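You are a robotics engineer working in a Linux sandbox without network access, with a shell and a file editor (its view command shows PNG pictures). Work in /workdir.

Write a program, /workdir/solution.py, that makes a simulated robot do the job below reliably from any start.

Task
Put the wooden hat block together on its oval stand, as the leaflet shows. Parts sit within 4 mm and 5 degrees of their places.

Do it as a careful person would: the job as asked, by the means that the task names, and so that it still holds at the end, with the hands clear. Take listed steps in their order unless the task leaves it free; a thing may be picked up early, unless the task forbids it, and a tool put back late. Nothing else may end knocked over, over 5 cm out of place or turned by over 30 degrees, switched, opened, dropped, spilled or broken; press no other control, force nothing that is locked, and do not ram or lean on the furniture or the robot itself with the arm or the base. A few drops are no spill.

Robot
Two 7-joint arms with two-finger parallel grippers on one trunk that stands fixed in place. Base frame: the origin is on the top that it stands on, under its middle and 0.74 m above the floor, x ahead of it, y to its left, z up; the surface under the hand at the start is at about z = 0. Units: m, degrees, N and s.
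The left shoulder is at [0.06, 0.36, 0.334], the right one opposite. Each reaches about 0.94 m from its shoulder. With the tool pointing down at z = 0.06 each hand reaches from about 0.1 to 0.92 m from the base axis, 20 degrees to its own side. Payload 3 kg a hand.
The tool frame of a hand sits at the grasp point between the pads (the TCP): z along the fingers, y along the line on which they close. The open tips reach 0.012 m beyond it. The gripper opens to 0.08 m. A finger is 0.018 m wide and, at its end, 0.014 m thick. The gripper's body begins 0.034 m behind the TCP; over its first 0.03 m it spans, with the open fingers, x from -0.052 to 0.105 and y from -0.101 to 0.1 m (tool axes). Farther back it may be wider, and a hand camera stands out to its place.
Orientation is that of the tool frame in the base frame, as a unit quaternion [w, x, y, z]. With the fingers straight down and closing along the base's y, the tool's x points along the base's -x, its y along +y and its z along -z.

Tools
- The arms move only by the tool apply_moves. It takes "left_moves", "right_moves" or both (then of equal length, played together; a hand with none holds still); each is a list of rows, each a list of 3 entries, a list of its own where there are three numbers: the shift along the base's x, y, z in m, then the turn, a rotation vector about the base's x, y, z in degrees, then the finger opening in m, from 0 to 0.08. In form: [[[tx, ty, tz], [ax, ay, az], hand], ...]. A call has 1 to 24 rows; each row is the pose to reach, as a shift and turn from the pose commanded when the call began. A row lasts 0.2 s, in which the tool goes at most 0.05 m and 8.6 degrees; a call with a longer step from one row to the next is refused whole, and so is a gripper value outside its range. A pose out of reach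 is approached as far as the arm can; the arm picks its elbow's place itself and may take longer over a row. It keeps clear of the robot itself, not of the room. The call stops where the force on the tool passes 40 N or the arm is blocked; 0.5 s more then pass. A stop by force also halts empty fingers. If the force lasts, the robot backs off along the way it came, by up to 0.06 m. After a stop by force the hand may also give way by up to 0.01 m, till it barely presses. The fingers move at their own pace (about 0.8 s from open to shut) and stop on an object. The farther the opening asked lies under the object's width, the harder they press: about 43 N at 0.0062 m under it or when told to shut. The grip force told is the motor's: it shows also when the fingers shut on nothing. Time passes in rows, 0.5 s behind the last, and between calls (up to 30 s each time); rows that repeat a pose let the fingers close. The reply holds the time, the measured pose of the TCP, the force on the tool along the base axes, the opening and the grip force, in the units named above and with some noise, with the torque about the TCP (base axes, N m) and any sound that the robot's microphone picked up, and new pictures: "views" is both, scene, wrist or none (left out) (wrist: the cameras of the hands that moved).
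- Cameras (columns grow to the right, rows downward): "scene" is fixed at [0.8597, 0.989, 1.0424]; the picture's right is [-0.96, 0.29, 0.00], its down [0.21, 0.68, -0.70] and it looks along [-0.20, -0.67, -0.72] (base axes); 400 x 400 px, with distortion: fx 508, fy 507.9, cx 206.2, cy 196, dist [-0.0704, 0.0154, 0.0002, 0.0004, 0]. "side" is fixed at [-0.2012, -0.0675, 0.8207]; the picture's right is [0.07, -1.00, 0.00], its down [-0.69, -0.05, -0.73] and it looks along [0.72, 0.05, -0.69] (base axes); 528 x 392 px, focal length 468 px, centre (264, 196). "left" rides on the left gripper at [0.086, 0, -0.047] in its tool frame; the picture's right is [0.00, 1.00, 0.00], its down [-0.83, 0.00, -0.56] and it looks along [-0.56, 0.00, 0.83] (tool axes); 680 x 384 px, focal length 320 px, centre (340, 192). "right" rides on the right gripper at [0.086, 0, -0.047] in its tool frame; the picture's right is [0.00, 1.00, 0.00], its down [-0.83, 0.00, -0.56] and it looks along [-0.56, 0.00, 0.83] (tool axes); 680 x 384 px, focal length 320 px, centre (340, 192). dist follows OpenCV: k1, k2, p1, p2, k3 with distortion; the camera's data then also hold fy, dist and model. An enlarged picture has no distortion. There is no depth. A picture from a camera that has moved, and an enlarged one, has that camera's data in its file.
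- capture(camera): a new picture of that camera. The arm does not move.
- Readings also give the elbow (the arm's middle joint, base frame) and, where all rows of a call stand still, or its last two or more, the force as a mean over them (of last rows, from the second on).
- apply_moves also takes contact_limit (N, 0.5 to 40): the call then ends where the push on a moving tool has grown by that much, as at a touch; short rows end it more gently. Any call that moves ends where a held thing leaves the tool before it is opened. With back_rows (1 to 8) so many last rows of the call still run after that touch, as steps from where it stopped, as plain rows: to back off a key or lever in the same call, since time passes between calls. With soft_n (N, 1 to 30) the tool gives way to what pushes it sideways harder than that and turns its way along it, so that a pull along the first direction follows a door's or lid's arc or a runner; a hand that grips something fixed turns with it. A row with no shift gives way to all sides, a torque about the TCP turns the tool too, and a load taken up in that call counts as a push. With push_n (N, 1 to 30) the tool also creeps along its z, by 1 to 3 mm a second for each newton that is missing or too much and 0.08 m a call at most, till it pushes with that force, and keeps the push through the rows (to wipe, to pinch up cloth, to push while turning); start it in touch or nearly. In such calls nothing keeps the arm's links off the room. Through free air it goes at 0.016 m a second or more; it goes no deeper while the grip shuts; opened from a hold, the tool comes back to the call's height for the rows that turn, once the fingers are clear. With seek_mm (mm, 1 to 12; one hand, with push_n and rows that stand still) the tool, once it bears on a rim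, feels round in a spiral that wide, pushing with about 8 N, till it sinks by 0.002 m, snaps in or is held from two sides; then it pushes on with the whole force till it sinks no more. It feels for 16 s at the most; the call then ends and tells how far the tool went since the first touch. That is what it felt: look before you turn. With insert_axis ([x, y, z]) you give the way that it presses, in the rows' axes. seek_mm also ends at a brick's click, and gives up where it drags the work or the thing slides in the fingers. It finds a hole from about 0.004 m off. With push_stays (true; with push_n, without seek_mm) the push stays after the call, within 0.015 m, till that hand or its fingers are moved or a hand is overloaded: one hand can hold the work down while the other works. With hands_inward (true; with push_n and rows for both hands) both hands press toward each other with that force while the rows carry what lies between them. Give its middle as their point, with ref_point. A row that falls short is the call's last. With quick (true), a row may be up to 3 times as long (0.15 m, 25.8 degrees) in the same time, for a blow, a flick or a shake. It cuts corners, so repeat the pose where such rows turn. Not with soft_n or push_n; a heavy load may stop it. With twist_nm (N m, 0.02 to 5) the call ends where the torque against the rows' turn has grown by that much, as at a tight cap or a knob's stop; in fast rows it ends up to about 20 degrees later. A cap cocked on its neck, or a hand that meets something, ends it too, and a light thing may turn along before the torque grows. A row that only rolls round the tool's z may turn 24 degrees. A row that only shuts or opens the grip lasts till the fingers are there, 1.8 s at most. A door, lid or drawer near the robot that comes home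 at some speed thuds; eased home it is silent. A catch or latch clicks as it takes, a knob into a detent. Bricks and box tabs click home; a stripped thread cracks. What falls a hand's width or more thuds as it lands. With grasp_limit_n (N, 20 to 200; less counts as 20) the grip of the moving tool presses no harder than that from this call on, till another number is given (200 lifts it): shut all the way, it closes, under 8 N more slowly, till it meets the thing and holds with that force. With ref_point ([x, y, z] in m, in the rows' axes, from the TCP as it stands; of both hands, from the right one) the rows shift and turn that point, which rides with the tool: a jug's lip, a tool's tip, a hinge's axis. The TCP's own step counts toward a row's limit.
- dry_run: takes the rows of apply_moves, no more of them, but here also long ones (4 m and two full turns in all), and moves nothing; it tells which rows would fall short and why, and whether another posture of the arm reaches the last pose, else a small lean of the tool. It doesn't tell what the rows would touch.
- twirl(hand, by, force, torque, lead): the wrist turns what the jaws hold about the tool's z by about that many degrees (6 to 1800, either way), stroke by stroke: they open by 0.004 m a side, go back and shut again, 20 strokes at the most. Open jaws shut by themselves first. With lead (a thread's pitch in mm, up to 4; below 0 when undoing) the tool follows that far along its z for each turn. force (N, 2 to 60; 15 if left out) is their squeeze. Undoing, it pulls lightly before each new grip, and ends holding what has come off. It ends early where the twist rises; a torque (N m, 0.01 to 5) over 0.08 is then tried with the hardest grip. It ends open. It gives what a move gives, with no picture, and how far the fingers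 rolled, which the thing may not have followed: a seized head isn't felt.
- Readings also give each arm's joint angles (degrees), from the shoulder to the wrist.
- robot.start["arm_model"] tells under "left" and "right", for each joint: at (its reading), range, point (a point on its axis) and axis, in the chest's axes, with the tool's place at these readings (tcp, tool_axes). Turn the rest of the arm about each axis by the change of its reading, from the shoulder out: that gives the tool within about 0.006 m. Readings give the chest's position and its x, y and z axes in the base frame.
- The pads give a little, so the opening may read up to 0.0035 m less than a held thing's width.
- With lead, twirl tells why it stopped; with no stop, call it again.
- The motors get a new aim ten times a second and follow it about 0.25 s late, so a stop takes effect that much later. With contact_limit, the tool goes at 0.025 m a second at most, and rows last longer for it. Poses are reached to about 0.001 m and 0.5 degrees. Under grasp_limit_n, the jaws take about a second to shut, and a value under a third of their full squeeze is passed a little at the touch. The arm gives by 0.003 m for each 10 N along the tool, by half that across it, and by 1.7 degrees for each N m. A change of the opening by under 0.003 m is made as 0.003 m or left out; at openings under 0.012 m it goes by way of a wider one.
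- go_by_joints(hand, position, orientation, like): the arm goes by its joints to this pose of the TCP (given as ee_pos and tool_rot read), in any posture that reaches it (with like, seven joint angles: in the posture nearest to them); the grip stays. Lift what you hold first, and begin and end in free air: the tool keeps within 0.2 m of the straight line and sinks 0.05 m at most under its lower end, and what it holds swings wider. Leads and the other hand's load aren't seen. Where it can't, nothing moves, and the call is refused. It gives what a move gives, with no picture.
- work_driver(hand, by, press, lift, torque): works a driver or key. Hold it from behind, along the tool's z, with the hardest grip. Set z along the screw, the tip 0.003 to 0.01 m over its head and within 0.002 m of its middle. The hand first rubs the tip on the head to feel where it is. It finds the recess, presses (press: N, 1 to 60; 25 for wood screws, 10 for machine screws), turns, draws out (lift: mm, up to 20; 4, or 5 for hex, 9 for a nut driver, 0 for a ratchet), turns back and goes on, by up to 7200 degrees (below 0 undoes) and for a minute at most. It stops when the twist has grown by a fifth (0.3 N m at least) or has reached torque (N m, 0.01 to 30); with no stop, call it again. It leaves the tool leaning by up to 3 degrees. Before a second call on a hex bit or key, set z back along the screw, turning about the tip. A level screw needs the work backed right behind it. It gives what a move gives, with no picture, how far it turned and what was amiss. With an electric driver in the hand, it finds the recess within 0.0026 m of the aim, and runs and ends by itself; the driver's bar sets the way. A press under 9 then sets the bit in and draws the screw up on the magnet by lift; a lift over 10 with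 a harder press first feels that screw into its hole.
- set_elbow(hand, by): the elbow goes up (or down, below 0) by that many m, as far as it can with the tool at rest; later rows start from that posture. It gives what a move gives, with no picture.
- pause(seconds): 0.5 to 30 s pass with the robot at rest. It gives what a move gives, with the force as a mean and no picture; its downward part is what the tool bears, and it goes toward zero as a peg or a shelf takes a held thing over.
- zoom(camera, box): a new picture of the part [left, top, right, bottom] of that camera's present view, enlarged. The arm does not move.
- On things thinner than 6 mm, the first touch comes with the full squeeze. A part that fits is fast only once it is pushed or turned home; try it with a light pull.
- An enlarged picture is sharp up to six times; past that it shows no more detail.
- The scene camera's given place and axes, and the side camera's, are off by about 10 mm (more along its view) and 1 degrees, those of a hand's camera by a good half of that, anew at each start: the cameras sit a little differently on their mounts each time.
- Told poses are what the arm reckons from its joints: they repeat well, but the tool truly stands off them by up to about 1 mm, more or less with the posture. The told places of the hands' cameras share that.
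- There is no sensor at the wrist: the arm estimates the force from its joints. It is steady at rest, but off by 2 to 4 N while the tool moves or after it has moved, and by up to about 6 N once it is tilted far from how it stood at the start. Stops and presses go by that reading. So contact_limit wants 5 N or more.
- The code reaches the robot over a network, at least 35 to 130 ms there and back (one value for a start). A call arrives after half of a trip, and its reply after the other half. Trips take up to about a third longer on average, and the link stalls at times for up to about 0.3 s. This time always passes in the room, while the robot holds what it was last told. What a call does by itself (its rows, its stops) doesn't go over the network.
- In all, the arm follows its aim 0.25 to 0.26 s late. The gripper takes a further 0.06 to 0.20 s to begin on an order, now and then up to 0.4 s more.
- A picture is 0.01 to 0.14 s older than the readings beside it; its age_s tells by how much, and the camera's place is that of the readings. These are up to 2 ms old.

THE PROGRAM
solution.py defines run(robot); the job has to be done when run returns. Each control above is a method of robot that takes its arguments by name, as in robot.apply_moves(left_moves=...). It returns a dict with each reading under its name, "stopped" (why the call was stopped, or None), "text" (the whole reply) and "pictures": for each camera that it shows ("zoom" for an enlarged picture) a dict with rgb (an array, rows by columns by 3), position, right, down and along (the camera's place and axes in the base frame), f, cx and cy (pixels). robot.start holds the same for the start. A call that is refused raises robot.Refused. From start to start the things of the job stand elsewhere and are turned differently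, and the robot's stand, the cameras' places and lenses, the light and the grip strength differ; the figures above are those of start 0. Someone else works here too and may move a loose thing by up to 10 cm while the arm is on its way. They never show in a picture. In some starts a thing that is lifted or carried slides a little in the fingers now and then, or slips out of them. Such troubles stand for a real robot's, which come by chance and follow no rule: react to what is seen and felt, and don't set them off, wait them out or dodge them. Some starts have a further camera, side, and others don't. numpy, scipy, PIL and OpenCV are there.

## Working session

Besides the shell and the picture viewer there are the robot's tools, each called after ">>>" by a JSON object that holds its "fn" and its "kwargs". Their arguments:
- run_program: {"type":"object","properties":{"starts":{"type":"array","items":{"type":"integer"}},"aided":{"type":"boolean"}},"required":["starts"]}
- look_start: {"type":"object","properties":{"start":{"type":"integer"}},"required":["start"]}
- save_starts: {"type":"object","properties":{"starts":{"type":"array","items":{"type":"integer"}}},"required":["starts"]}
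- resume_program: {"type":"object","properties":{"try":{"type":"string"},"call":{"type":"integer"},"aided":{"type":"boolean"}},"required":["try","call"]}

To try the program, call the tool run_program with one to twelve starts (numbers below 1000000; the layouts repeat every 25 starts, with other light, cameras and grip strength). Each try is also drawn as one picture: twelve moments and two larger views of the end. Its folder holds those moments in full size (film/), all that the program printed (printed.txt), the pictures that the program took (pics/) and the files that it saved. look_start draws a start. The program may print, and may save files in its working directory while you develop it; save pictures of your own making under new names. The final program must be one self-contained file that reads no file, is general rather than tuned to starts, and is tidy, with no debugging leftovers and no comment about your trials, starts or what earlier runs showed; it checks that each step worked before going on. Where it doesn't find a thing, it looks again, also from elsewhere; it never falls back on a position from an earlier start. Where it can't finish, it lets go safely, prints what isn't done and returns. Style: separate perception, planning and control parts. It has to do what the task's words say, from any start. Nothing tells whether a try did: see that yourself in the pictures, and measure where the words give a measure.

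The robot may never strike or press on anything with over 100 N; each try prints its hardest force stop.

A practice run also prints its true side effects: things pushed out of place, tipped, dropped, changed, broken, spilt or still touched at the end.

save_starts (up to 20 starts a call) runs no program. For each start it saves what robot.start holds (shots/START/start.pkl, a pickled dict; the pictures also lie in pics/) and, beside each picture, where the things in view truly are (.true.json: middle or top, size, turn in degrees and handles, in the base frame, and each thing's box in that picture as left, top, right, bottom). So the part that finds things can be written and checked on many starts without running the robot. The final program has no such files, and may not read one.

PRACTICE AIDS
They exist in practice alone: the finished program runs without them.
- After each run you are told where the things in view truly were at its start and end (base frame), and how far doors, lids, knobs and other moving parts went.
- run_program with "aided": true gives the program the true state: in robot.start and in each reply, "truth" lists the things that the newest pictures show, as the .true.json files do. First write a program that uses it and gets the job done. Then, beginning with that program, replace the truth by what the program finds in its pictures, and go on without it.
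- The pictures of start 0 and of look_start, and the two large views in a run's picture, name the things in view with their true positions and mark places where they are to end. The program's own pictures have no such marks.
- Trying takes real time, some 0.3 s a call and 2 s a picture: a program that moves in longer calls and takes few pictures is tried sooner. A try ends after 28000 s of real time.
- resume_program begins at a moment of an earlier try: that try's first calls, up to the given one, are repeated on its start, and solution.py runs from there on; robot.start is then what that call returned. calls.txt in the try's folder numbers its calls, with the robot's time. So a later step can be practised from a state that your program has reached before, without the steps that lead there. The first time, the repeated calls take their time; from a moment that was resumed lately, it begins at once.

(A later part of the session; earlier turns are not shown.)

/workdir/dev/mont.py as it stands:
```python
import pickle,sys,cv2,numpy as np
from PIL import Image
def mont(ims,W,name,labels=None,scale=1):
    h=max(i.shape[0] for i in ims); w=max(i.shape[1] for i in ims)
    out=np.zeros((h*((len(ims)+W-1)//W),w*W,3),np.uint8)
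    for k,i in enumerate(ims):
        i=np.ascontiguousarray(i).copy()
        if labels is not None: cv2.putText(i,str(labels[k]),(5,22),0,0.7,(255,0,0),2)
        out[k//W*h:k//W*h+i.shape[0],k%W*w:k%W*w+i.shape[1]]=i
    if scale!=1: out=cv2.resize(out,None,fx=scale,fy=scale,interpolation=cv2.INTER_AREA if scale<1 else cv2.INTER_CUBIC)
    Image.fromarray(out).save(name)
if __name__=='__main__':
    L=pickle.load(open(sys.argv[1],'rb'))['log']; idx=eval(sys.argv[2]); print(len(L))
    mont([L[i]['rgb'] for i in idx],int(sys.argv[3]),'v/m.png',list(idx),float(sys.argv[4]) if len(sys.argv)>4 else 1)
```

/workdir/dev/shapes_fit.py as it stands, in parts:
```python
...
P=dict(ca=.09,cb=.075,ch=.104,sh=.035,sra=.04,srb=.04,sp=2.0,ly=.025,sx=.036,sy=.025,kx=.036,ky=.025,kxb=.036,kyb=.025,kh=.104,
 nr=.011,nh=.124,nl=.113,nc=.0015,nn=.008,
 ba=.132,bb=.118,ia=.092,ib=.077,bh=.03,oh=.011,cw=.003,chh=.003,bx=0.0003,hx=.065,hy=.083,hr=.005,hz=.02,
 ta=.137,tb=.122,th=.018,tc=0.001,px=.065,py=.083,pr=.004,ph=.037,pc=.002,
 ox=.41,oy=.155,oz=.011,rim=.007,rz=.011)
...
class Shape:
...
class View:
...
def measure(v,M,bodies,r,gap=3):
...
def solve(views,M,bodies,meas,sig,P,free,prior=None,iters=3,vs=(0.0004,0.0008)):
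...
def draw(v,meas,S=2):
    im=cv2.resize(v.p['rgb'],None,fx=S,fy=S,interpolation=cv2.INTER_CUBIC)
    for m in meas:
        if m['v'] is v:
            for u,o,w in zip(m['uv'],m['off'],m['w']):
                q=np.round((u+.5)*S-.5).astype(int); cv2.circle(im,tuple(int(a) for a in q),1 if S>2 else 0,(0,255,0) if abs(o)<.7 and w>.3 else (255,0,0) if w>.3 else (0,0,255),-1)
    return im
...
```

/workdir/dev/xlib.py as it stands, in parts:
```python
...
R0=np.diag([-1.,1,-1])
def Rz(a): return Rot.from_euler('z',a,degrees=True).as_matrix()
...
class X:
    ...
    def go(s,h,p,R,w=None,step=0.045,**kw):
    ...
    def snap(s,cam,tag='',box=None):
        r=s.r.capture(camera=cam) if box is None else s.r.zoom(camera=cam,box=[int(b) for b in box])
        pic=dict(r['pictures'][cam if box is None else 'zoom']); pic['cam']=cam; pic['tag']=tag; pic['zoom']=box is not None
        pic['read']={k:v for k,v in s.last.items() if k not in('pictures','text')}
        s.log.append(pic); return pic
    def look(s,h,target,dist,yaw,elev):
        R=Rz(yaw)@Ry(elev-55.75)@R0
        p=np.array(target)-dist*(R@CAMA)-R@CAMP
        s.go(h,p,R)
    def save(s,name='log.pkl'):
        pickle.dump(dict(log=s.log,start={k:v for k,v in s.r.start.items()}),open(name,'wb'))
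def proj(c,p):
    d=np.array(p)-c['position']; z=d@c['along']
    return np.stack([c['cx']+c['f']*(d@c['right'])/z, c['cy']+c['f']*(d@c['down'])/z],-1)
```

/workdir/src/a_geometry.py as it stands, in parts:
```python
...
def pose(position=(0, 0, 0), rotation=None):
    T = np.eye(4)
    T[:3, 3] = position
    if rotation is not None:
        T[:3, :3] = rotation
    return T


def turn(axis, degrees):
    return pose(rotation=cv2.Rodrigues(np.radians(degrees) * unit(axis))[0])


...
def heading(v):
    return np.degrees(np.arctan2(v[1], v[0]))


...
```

View /workdir/v/m.png

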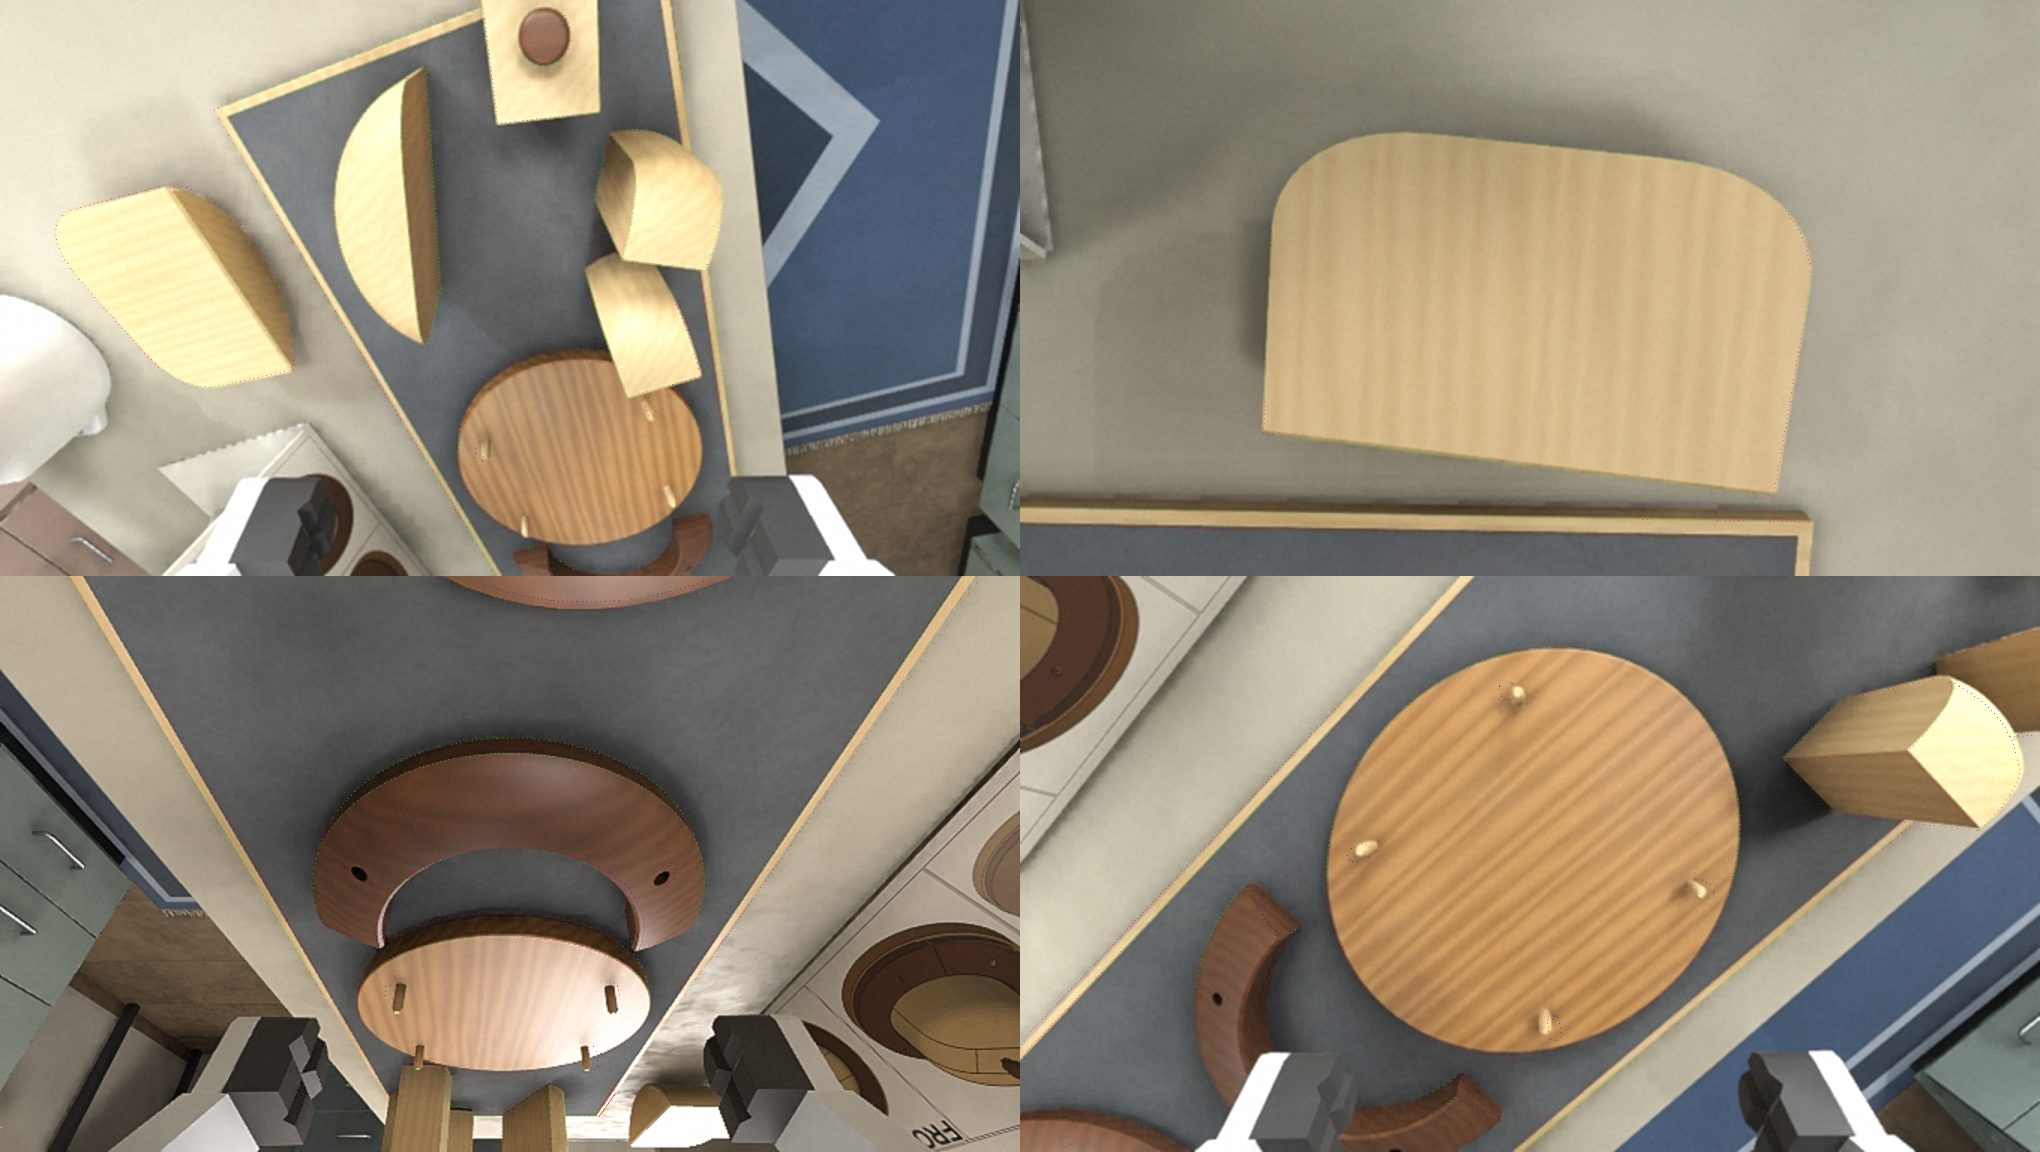

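```bash
cd /workdir/dev; cat > fit2.py <<'EOF'
from shapes_fit import *
import shapes_fit
from mont import mont
shapes_fit.PIX=float(sys.argv[1])
D=pickle.load(open('/workdir/runs/004_start8/log.pkl','rb'))
views=[View(p) for p in D['log']]
M,B=pickle.load(open('/workdir/v/fit1.pkl','rb'))
bodies=[[Shape(k,P),T] for k,T in B]
bodies[0][1]=pose(bodies[0][1][:3,3])@turn(Z,88.6)
prior={i:(0 if b[0].kind=='board' else .011) for i,b in enumerate(bodies) if b[1][2,2]>.9}
free=[k for k in P if k not in('ly','sx','nn','nl','tc','oz','bx')]
for r in (6,6,5,4,4,3,3,2,2,2,2):
    for b in bodies: b[0]=Shape(b[0].kind,P)
    meas=[m for v in views for m in measure(v,M,bodies,r,3)]
    print(r,solve(views,M,bodies,meas,r/2.5,P,free,prior,vs=(2e-4,4e-4)),{k:(np.round(m[:3]*1e3,1),np.round(np.degrees(m[3:]),2)) for k,m in M.items()})
print({k:round(float(v)*1e3,2) for k,v in P.items()})
for sh,T in bodies: print(sh.kind,np.round(T[:3,3],4),round(heading(T[:3,0]),1))
print(np.round([np.r_[v.d[:3]*1e3,np.degrees(v.d[3:])] for v in views[::2]],2))
for b in bodies: b[0]=Shape(b[0].kind,P)
meas=[m for v in views for m in measure(v,M,bodies,3,3)]
mont([draw(views[2],meas,3)[:700,700:1800],draw(views[30],meas,3)[:700,500:1600],draw(views[32],meas,3)[:700,:1100],draw(views[16],meas,3)[250:950,500:1600]],2,'/workdir/v/m.png',scale=.9)
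pickle.dump((M,[(b[0].kind,b[1]) for b in bodies],P),open('/workdir/v/fit2.pkl','wb'))
EOF
time python fit2.py -0.5
```

```text
6 (np.float64(0.2513462351140539), np.float64(0.8793129482823707)) {'left': (array([-4.3, -4.7,  0.9]), array([-0.23,  0.42,  0.01])), 'right': (array([-2.1,  2.8, -2.8]), array([0.3 , 0.36, 0.11]))}
6 (np.float64(0.26970985071165215), np.float64(0.8663371211375229)) {'left': (array([-4.3, -4.7,  0.9]), array([-0.23,  0.42,  0.01])), 'right': (array([-2. ,  3. , -2.7]), array([0.32, 0.34, 0.1 ]))}
5 (np.float64(0.24588192872020992), np.float64(0.8884938973812063)) {'left': (array([-4.3, -4.7,  1. ]), array([-0.22,  0.42,  0.01])), 'right': (array([-2. ,  3. , -2.7]), array([0.33, 0.34, 0.1 ]))}
4 (np.float64(0.22378063136615176), np.float64(0.9095112937968105)) {'left': (array([-4.3, -4.6,  1.1]), array([-0.21,  0.42,  0.01])), 'right': (array([-2. ,  3. , -2.6]), array([0.34, 0.34, 0.11]))}
4 (np.float64(0.22121541757761984), np.float64(0.9132844592071385)) {'left': (array([-4.3, -4.6,  1.1]), array([-0.2 ,  0.42,  0.  ])), 'right': (array([-2. ,  3. , -2.6]), array([0.34, 0.34, 0.11]))}
3 (np.float64(0.20280343138066184), np.float64(0.9332560970820406)) {'left': (array([-4.3, -4.6,  1.2]), array([-0.2 ,  0.42,  0.01])), 'right': (array([-2. ,  2.9, -2.6]), array([0.34, 0.35, 0.11]))}
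3 (np.float64(0.19956230604358483), np.float64(0.9359029713074538)) {'left': (array([-4.3, -4.6,  1.2]), array([-0.19,  0.42,  0.01])), 'right': (array([-2. ,  2.9, -2.6]), array([0.34, 0.35, 0.12]))}
2 (np.float64(0.18879301861982972), np.float64(0.9482374292308603)) {'left': (array([-4.2, -4.6,  1.2]), array([-0.19,  0.41,  0.01])), 'right': (array([-2. ,  2.9, -2.5]), array([0.34, 0.36, 0.12]))}
2 (np.float64(0.1861325683862804), np.float64(0.9490643055747274)) {'left': (array([-4.2, -4.6,  1.2]), array([-0.19,  0.41,  0.01])), 'right': (array([-2. ,  2.9, -2.5]), array([0.34, 0.36, 0.12]))}
2 (np.float64(0.18668696970535376), np.float64(0.9483173076923077)) {'left': (array([-4.2, -4.6,  1.2]), array([-0.19,  0.41,  0.01])), 'right': (array([-2. ,  2.9, -2.5]), array([0.34, 0.36, 0.12]))}
2 (np.float64(0.18665159735024245), np.float64(0.9484101169002701)) {'left': (array([-4.2, -4.6,  1.2]), array([-0.19,  0.41,  0.01])), 'right': (array([-2. ,  2.9, -2.5]), array([0.34, 0.36, 0.12]))}
{'ca': 89.93, 'cb': 74.79, 'ch': 103.59, 'sh': 33.57, 'sra': 39.88, 'srb': 38.74, 'sp': 1981.63, 'ly': 25.0, 'sx': 36.0, 'sy': 25.05, 'kx': 36.1, 'ky': 25.13, 'kxb': 35.3, 'kyb': 24.86, 'kh': 103.64, 'nr': 10.9, 'nh': 123.41, 'nl': 113.0, 'nc': 2.0, 'nn': 8.0, 'ba': 132.57, 'bb': 117.61, 'ia': 90.56, 'ib': 75.68, 'bh': 29.95, 'oh': 11.61, 'cw': 1.91, 'chh': 2.33, 'bx': 0.3, 'hx': 63.47, 'hy': 78.41, 'hr': 4.27, 'hz': 23.17, 'ta': 136.48, 'tb': 121.46, 'th': 14.94, 'tc': 1.0, 'px': 63.51, 'py': 78.46, 'pr': 3.94, 'ph': 38.26, 'pc': 4.65, 'ox': 409.03, 'oy': 153.87, 'oz': 11.0, 'rim': 5.33, 'rz': 11.06}
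stand [0.5121 0.0722 0.011 ] 88.5
brim [ 0.5085 -0.0699  0.011 ] -91.4
brim [ 0.4732 -0.3905  0.011 ] 64.1
long [0.3282 0.3727 0.023 ] 83.9
long [0.4642 0.3911 0.011 ] 69.4
short [0.6019 0.2597 0.011 ] 92.6
short [0.6331 0.3477 0.011 ] 62.1
key [0.59   0.4587 0.011 ] -103.1
board [ 5.12e-01  7.18e-02 -1.00e-04] 88.5
[[ 0.42 -0.06 -0.11  0.    0.02 -0.07]
 [-0.09 -0.49  0.12  0.02  0.02 -0.03]
 [-0.19 -0.02 -0.4  -0.01  0.03 -0.1 ]
 [-0.27  0.13  0.36 -0.   -0.02 -0.03]
 [-0.33  0.71  0.02 -0.05 -0.02  0.02]
 [ 0.02  0.09  0.52 -0.01 -0.    0.01]
 [ 0.14  0.07 -0.05  0.01  0.01  0.02]
 [-0.19 -0.12  0.34  0.05 -0.    0.01]
 [ 0.09 -0.13  0.01  0.   -0.   -0.01]
 [ 0.13 -0.43 -0.32  0.09  0.03 -0.03]
 [-0.16  0.24 -0.59 -0.02 -0.08  0.  ]
 [-0.17  0.17  0.14 -0.01 -0.02  0.02]
 [-0.12 -0.04 -0.02 -0.    0.02 -0.06]
 [ 0.71  0.2  -0.11 -0.05  0.06  0.04]
 [-0.09 -0.03 -0.38  0.02 -0.02  0.04]
 [ 0.03  0.26 -0.22 -0.03 -0.    0.02]
 [ 0.09  0.2   0.05  0.02 -0.   -0.01]
 [ 0.11 -0.07  0.14  0.01  0.01 -0.01]
 [-0.13 -0.18 -0.19  0.01 -0.01  0.01]]
real	0m31.792s
user	0m54.901s
sys	0m0.682s
```

View /workdir/v/m.png

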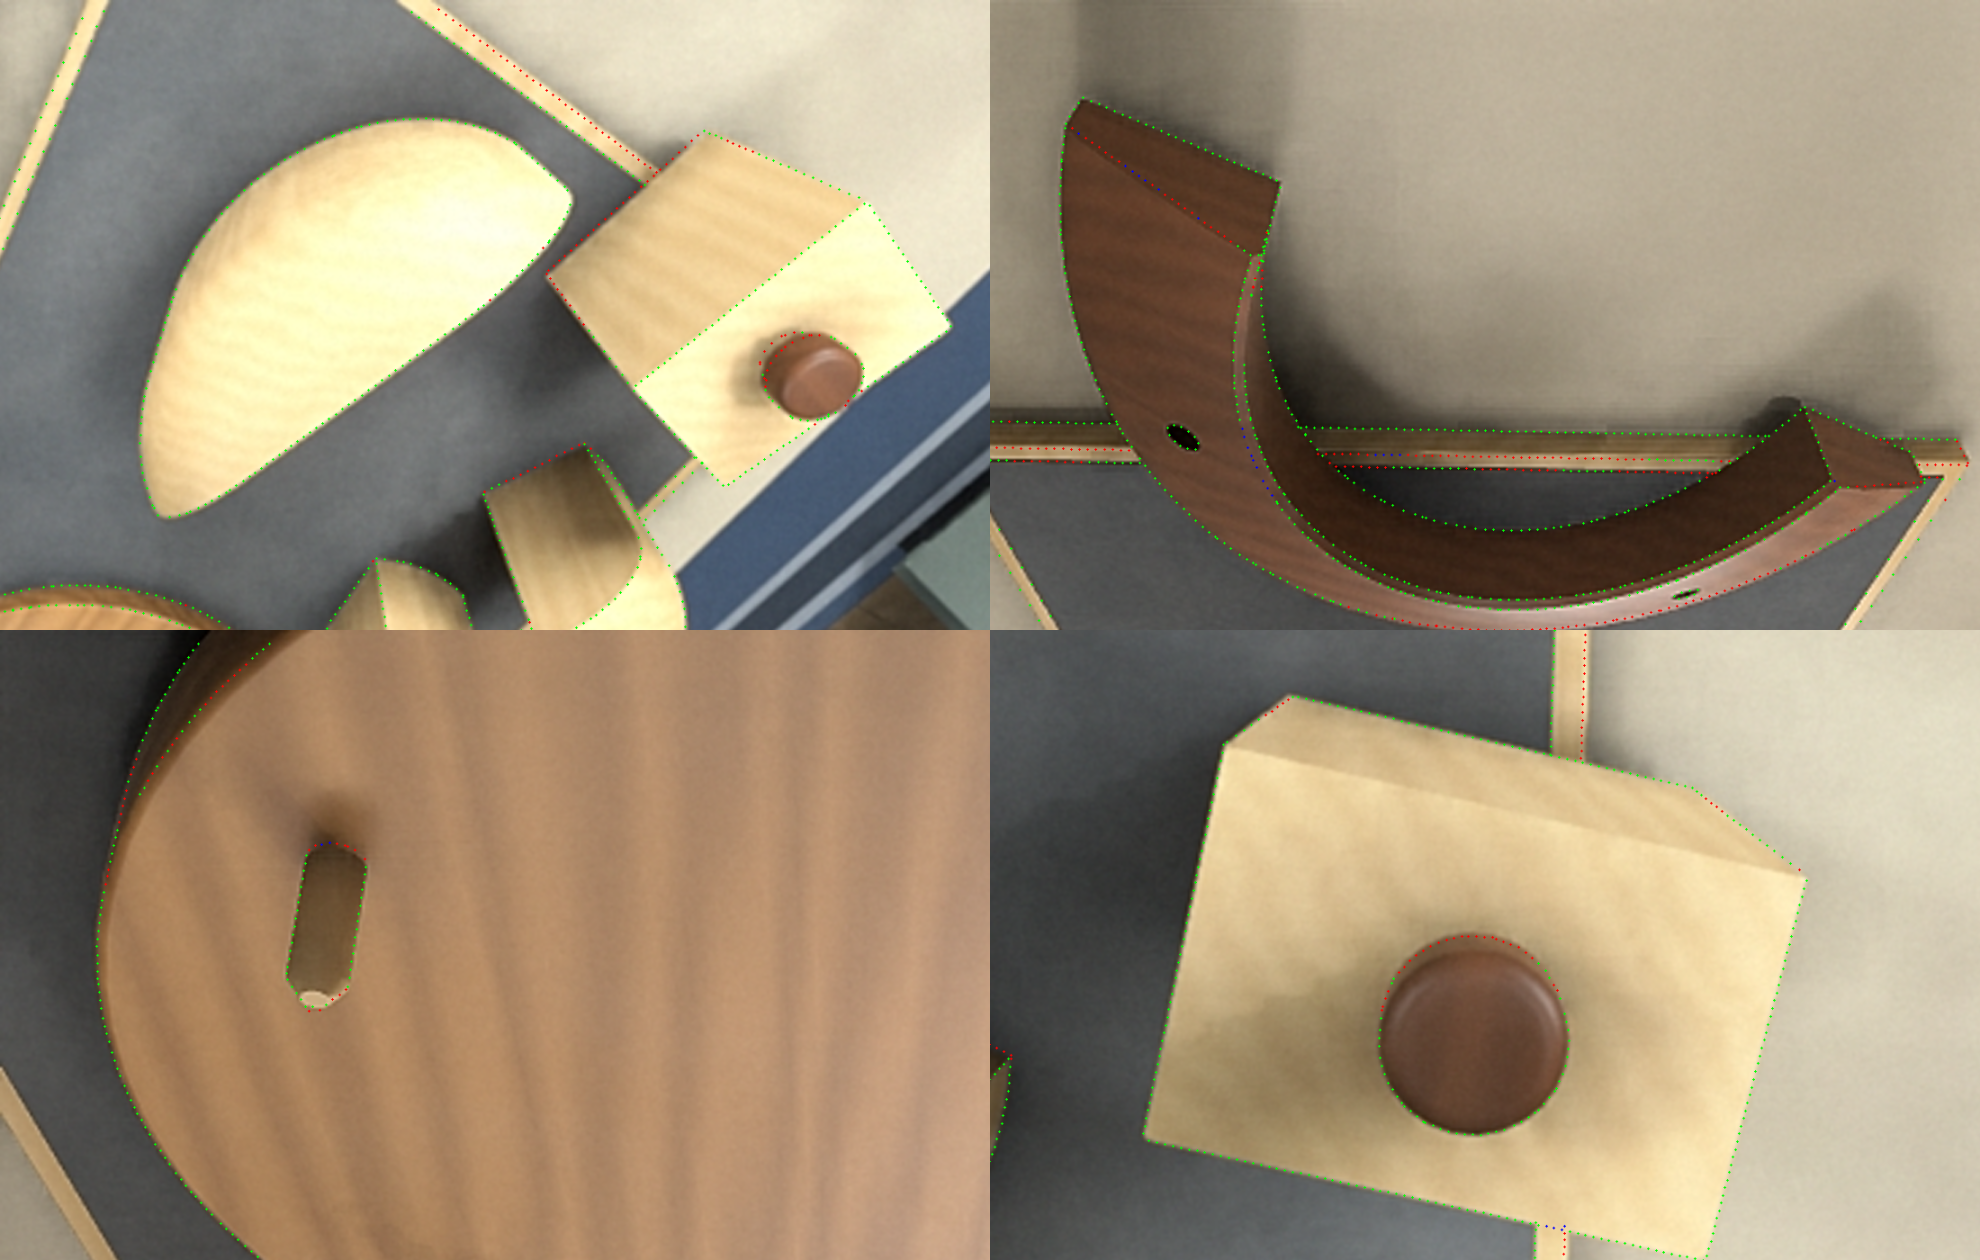

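```bash
cd /workdir; cat > dev/e2.py <<'EOF'
def quat(R):
    q=Rot.from_matrix(R).as_quat(); return [q[3],q[0],q[1],q[2]]
def run(robot):
    x=X(robot)
    T=robot.start['truth']
    def zoomon(h,pic,c,r):
        uv=proj(pic,c); d=(np.array(c)-pic['position'])@pic['along']; k=pic['f']*r/d
        x.snap(h,'z',[max(0,uv[0]-k*1.77),max(0,uv[1]-k),min(680,uv[0]+k*1.77),min(384,uv[1]+k)])
    r=robot.dry_run(left_moves=[[[0,0.1,0],[0,20,0],0.08],[[0.2,0.1,0],[0,20,90],0.08]]); print({k:v for k,v in r.items() if k!='truth'})
    r=robot.dry_run(left_moves=[[[0.6,0.1,0],[0,20,0],0.08]]); print({k:v for k,v in r.items() if k!='truth'})
    r=robot.dry_run(left_moves=[[[0,0,0],[0,0,170],0.08],[[0,0,0],[0,0,250],0.08]]); print({k:v for k,v in r.items() if k!='truth'})
    key=[t for t in T if t['name'].startswith('key')][0]['centre']
    x.go('right',[0.5,-0.35,0.35],R0)
    x.look('left',key,0.22,0,85); p=x.snap('left'); zoomon('left',p,key,0.06)
    zoomon('left',p,np.array(key)+[0.013,0.05,0],0.025);zoomon('left',p,np.array(key)-[0.013,0.06,0],0.028)
    x.look('left',key,0.22,60,55); p=x.snap('left'); zoomon('left',p,key,0.06)
    r=robot.go_by_joints(hand='left',position=[0.55,0.15,0.3],orientation=quat(R0)); print(r['text']); x.last=r
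    # right camera looks at the left gripper
    x.look('right',[0.55,0.15,0.34],0.33,90,10); p=x.snap('right'); zoomon('right',p,[0.55,0.15,0.35],0.1)
    print(x.last['text'])
    x.go('left',[0.55,0.15,0.3],Rz(-90)@R0,0.05); p=x.snap('right'); zoomon('right',p,[0.55,0.15,0.35],0.1); zoomon('right',p,[0.55,0.15,0.32],0.04); x.snap('left')
    x.go('left',[0.55,0.15,0.3],Rz(90)@R0,0.08); p=x.snap('right'); zoomon('right',p,[0.55,0.15,0.35],0.1); zoomon('right',p,[0.55,0.15,0.32],0.04); x.snap('left')
    x.go('left',[0.55,0.15,0.3],R0,0.0);  x.snap('left');p=x.snap('right'); zoomon('right',p,[0.55,0.15,0.32],0.04)
    x.save()
EOF
cat dev/xlib.py dev/e2.py > solution.py
```

```text
(no output)
```

>>> {"fn": "run_program", "kwargs": {"starts": [9], "aided": true}}

```text
start 9: the program ran to its end; ended at 29 s after 30 calls; force stops 0; side effects: none; picture: runs/005_start9/film.png
truly, at the start (base frame, m): oval block stand middle [0.515, 0.08, 0.03], turned 87.0 degrees; brim half middle [0.506, -0.128, 0.026], turned -93.0 degrees; brim half middle [0.454, -0.339, 0.025], turned 134.0 degrees; long crown piece middle [0.401, 0.352, 0.063], turned -123.0 degrees; long crown piece middle [0.512, 0.355, 0.063], turned 85.0 degrees; short crown piece middle [0.662, 0.273, 0.063], turned 66.0 degrees; short crown piece middle [0.617, 0.351, 0.063], turned 84.0 degrees; key piece middle [0.574, 0.573, 0.025], turned 166.0 degrees; hat board middle [0.515, 0.08, 0.006], turned 87.0 degrees; leaflet middle [0.183, 0.045, 0.133], turned 83.0 degrees
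truly, at the end (base frame, m): oval block stand middle [0.515, 0.08, 0.03], turned 87.0 degrees; brim half middle [0.506, -0.128, 0.026], turned -93.0 degrees; brim half middle [0.454, -0.339, 0.025], turned 134.0 degrees; long crown piece middle [0.401, 0.352, 0.063], turned -123.0 degrees; long crown piece middle [0.512, 0.355, 0.063], turned 85.0 degrees; short crown piece middle [0.662, 0.273, 0.063], turned 66.0 degrees; short crown piece middle [0.617, 0.351, 0.063], turned 84.0 degrees; key piece middle [0.574, 0.573, 0.025], turned 166.0 degrees; hat board middle [0.515, 0.08, 0.006], turned 87.0 degrees; leaflet middle [0.183, 0.045, 0.133], turned 83.0 degrees
{'stopped': None, 'text': 'every row is in reach', 'every row is in reach': '', 'pictures': {}}
{'stopped': None, 'text': 'left hand would fall short: row 1 (row 1: the arm is stretched; short by 0.291 m and 9.0 degrees; no clear posture reaches the last pose from here)', 'left hand would fall short': 'row 1 (row 1: the arm is stretched; short by 0.291 m and 9.0 degrees; no clear posture reaches the last pose from here)', 'pictures': {}}
{'stopped': None, 'text': 'left hand would fall short: row 1, 2 (row 1: joint 2, 7 at its end (1 is at the shoulder); short by 0.001 m and 8.0 degrees; another posture of the arm reaches the last pose)', 'left hand would fall short': 'row 1, 2 (row 1: joint 2, 7 at its end (1 is at the shoulder); short by 0.001 m and 8.0 degrees; another posture of the arm reaches the last pose)', 'pictures': {}}
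time_s: 10.6
left_ee_pos: [0.55, 0.1517, 0.299]
left_tool_rot: [-0.001, -0.002, 1.0, 0.002]
left_wrist_force: [0.3, -1.4, 1.0]
left_torque: [0.29, -0.01, 0.08]
left_width: 0.0801
left_finger_force: 0.0
left_joint angles: [17.4, -0.5, 5.7, 124.2, -0.1, 56.5, 23.2]
left_elbow: [0.1331, 0.328, 0.651]
right_ee_pos: [0.5008, -0.3493, 0.3502]
right_tool_rot: [0.0, 0.0, 1.0, 0.0]
right_wrist_force: [1.5, -2.1, 2.0]
right_torque: [0.13, -0.14, 0.05]
right_width: 0.0801
right_finger_force: 0.0
right_joint angles: [6.1, -19.3, -4.4, 136.5, -1.6, 62.8, 2.7]
right_elbow: [0.0339, -0.3688, 0.659]
chest position: [0.0001, -0.0001, 0.3341]
chest axes: [[1.0, 0.0, 0.0], [0.0, 1.0, 0.0], [0.0, 0.0, 1.0]]
time_s: 14.6
left_ee_pos: [0.5499, 0.1516, 0.2991]
left_tool_rot: [-0.001, -0.002, 1.0, 0.002]
left_wrist_force: [0.5, -1.5, 0.9]
left_torque: [0.29, 0.01, 0.09]
left_width: 0.0801
left_finger_force: 0.1
left_joint angles: [17.4, -0.5, 5.7, 124.1, -0.1, 56.5, 23.3]
left_elbow: [0.1331, 0.328, 0.651]
right_ee_pos: [0.5491, -0.082, 0.4255]
right_tool_rot: [0.275, -0.651, 0.652, 0.275]
right_wrist_force: [0.0, -0.9, 1.4]
right_torque: [-0.04, -0.16, 0.08]
right_width: 0.0801
right_finger_force: 0.0
right_joint angles: [38.1, -8.1, -18.3, 122.1, 48.9, 58.5, -94.5]
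right_elbow: [0.1021, -0.3601, 0.658]
right joints allow a turn about the tool's z of: [210.0, -110.0]
chest position: [0.0001, -0.0001, 0.3341]
chest axes: [[1.0, 0.0, 0.0], [0.0, 1.0, 0.0], [0.0, 0.0, 1.0]]
```

```bash
cd /workdir; python dev/mont.py runs/005_start9/log.pkl "[1,2,3,5,7,9,10,13,14,11,16,18]" 3 0.9
```

```text
19
```

View /workdir/v/m.png

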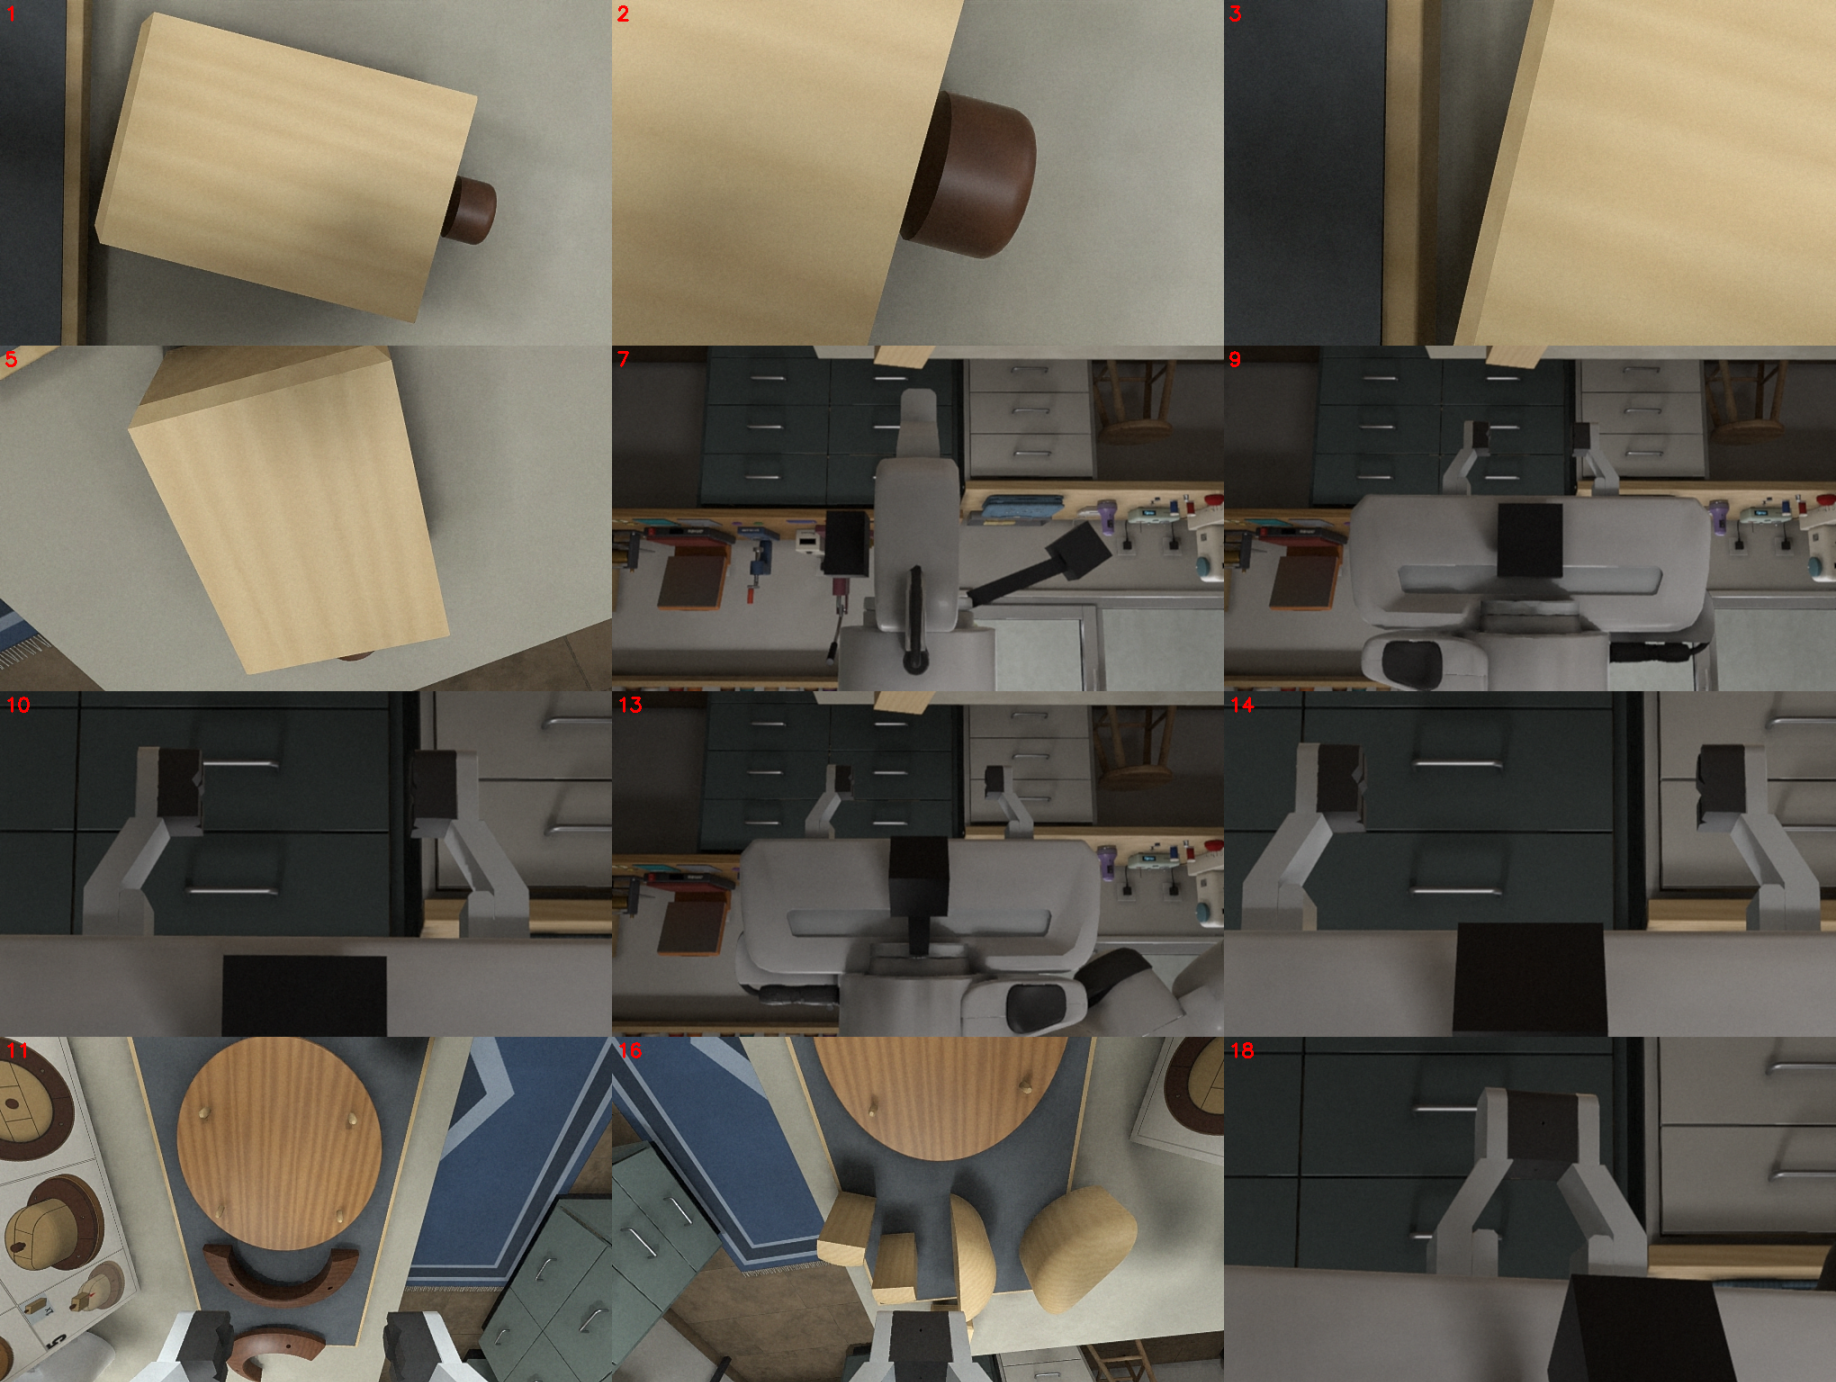

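```bash
cd /workdir; cat > dev/e3.py <<'EOF'
def run(robot):
    x=X(robot)
    x.go('right',[0.5,-0.4,0.35],R0)
    x.look('left',[0.3,0.22,0.03],0.4,-150,60); x.snap('left')
    x.look('left',[0.3,0.2,0.05],0.42,-100,50); x.snap('left')
    x.look('left',[0.22,0.05,0.1],0.5,-150,45); x.snap('left')
    x.look('right',[0.22,0.05,0.1],0.5,120,45); x.snap('right')
    x.snap('scene'); x.snap('side')
    for p in x.log: print(p['read']['left_joint angles'],p['read']['right_joint angles'])
    x.save()
EOF
cat dev/xlib.py dev/e3.py > solution.py
```

```text
(no output)
```

>>> {"fn": "run_program", "kwargs": {"starts": [1], "aided": true}}

```text
start 1: the program ran to its end; ended at 15 s after 11 calls; force stops 0; side effects: none; picture: runs/006_start1/film.png
truly, at the start (base frame, m): oval block stand middle [0.553, -0.012, 0.03], turned 4.0 degrees; brim half middle [0.584, -0.243, 0.026], turned -89.0 degrees; brim half middle [0.463, -0.424, 0.026], turned 74.0 degrees; long crown piece middle [0.319, 0.225, 0.025], turned 91.0 degrees; long crown piece middle [0.511, 0.26, 0.063], turned 89.0 degrees; short crown piece middle [0.611, 0.176, 0.063], turned 95.0 degrees; short crown piece middle [0.673, 0.254, 0.063], turned -62.0 degrees; key piece middle [0.588, 0.351, 0.073], turned -179.0 degrees; hat board middle [0.528, -0.015, 0.006], turned 91.0 degrees; leaflet middle [0.18, 0.066, 0.133], turned 90.0 degrees
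truly, at the end (base frame, m): oval block stand middle [0.553, -0.012, 0.03], turned 4.0 degrees; brim half middle [0.584, -0.243, 0.026], turned -89.0 degrees; brim half middle [0.463, -0.424, 0.026], turned 74.0 degrees; long crown piece middle [0.319, 0.225, 0.025], turned 91.0 degrees; long crown piece middle [0.511, 0.26, 0.063], turned 89.0 degrees; short crown piece middle [0.611, 0.176, 0.063], turned 95.0 degrees; short crown piece middle [0.673, 0.254, 0.063], turned -62.0 degrees; key piece middle [0.588, 0.351, 0.073], turned -179.0 degrees; leaflet middle [0.18, 0.066, 0.133], turned 90.0 degrees
[30.8, -38.3, -15.4, 155.2, -14.6, 59.9, -124.6] [-0.3, -19.2, -4.5, 136.3, -1.7, 62.8, -3.8]
[11.5, -54.5, -16.8, 161.6, -8.0, 72.9, -95.8] [-0.3, -19.2, -4.5, 136.3, -1.7, 62.8, -3.8]
[39.5, -21.2, -15.8, 125.7, 3.0, 80.8, -125.4] [-0.3, -19.2, -4.5, 136.3, -1.7, 62.8, -3.8]
[39.5, -21.2, -15.8, 125.6, 3.0, 80.8, -125.4] [37.1, -39.7, -8.2, 141.8, 5.6, 77.6, -90.3]
[39.5, -21.2, -15.8, 125.6, 3.0, 80.8, -125.4] [37.1, -39.7, -8.2, 141.8, 5.6, 77.6, -90.3]
[39.5, -21.2, -15.8, 125.6, 3.0, 80.8, -125.4] [37.1, -39.7, -8.2, 141.8, 5.6, 77.6, -90.3]
```

```bash
cd /workdir; python dev/mont.py runs/006_start1/log.pkl "[0,1,2,3]" 2 1.1
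```

```text
6
```

View /workdir/v/m.png

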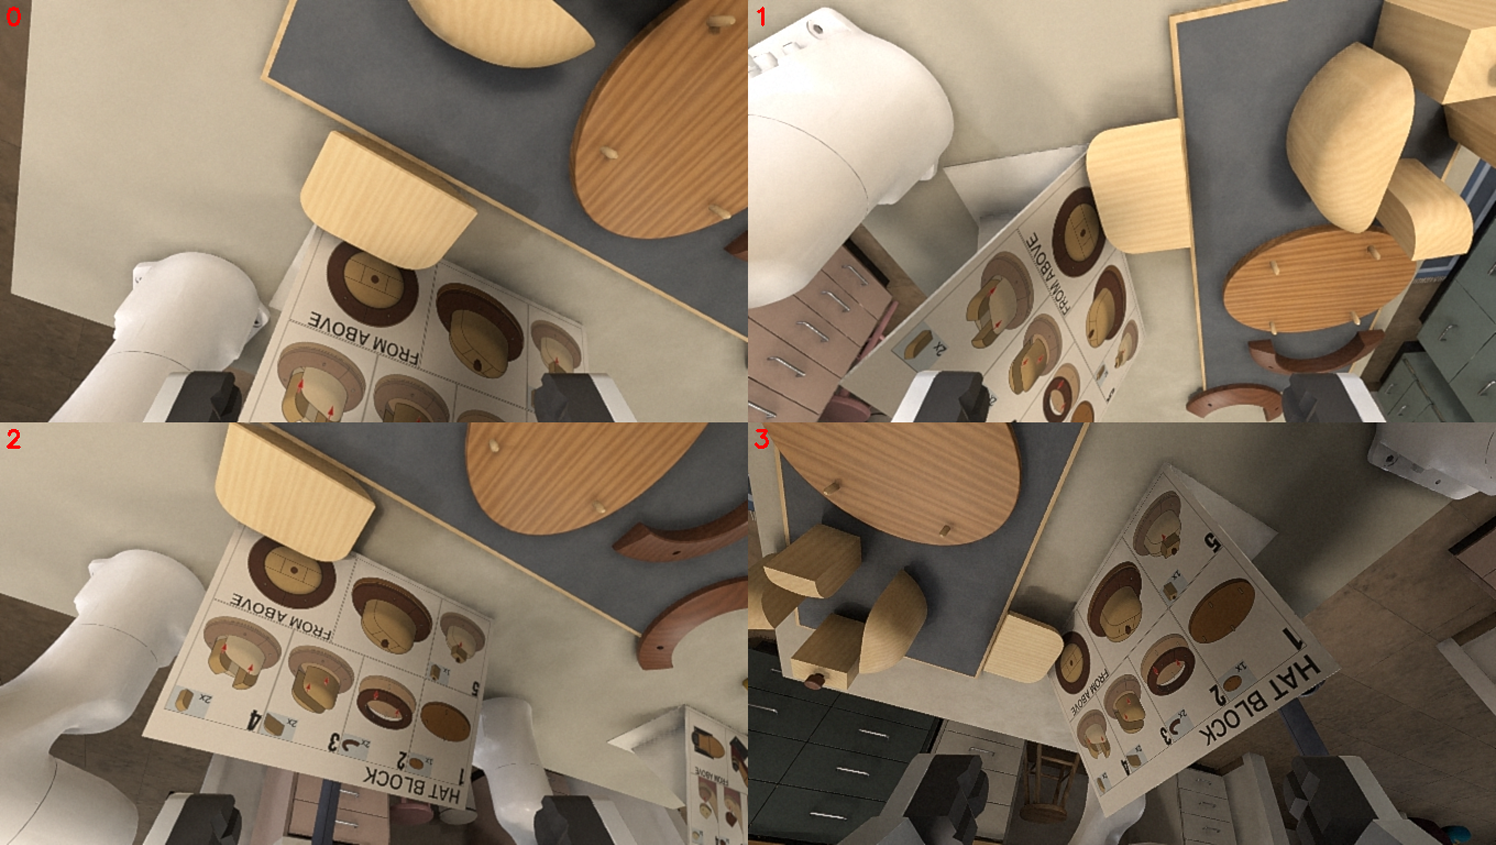

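```bash
cd /workdir; cat > dev/e4.py <<'EOF'
def run(robot):
    x=X(robot)
    def tr(msg):
        r=robot.capture(camera='scene'); l=x.last
        print(msg,l['stopped'],l['left_ee_pos'],l['left_wrist_force'],l['left_width'],l['left_finger_force'],l['left_joint angles'])
        T=[t for t in r['truth'] if t['name'].startswith('long')]; T.sort(key=lambda t:t['centre'][0]); print('   ',T[0]['centre'],T[0]['yaw'],T[0]['tilt'],T[0]['foot_top_z'])
        uv=proj(r['pictures']['scene'],T[0]['centre']); x.snap('scene','',[max(0,uv[0]-70),uv[1]-90,min(400,uv[0]+70),uv[1]+50]); return T[0]
    x.go('right',[0.5,-0.35,0.35],R0)
    R=Rz(-6)@R0; c=np.array([0.283,0.378,0])
    x.go('left',c+[0,0,0.25],R,0.07); x.go('left',c+[0,0,0.08],R)
    x.go('left',c+[0,0,0.05],R,step=0.004,contact_limit=8); tr('touch')
    x.go('left',x.pose('left')[0]+[0,0.1,0],R,step=0.005,push_n=12); tr('drag')
    p=x.pose('left')[0]
    rows=[[[0,0.002*i,0],[0,0,-84*i/20],0.07] for i in range(1,21)]
    x.last=robot.apply_moves(left_moves=rows,push_n=12); t=tr('turn')
    p,R=x.pose('left'); x.go('left',p+[0,0,0.1],R,0.08); t=tr('up')
    x.save()
EOF
cat dev/xlib.py dev/e4.py > solution.py
```

```text
(no output)
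```

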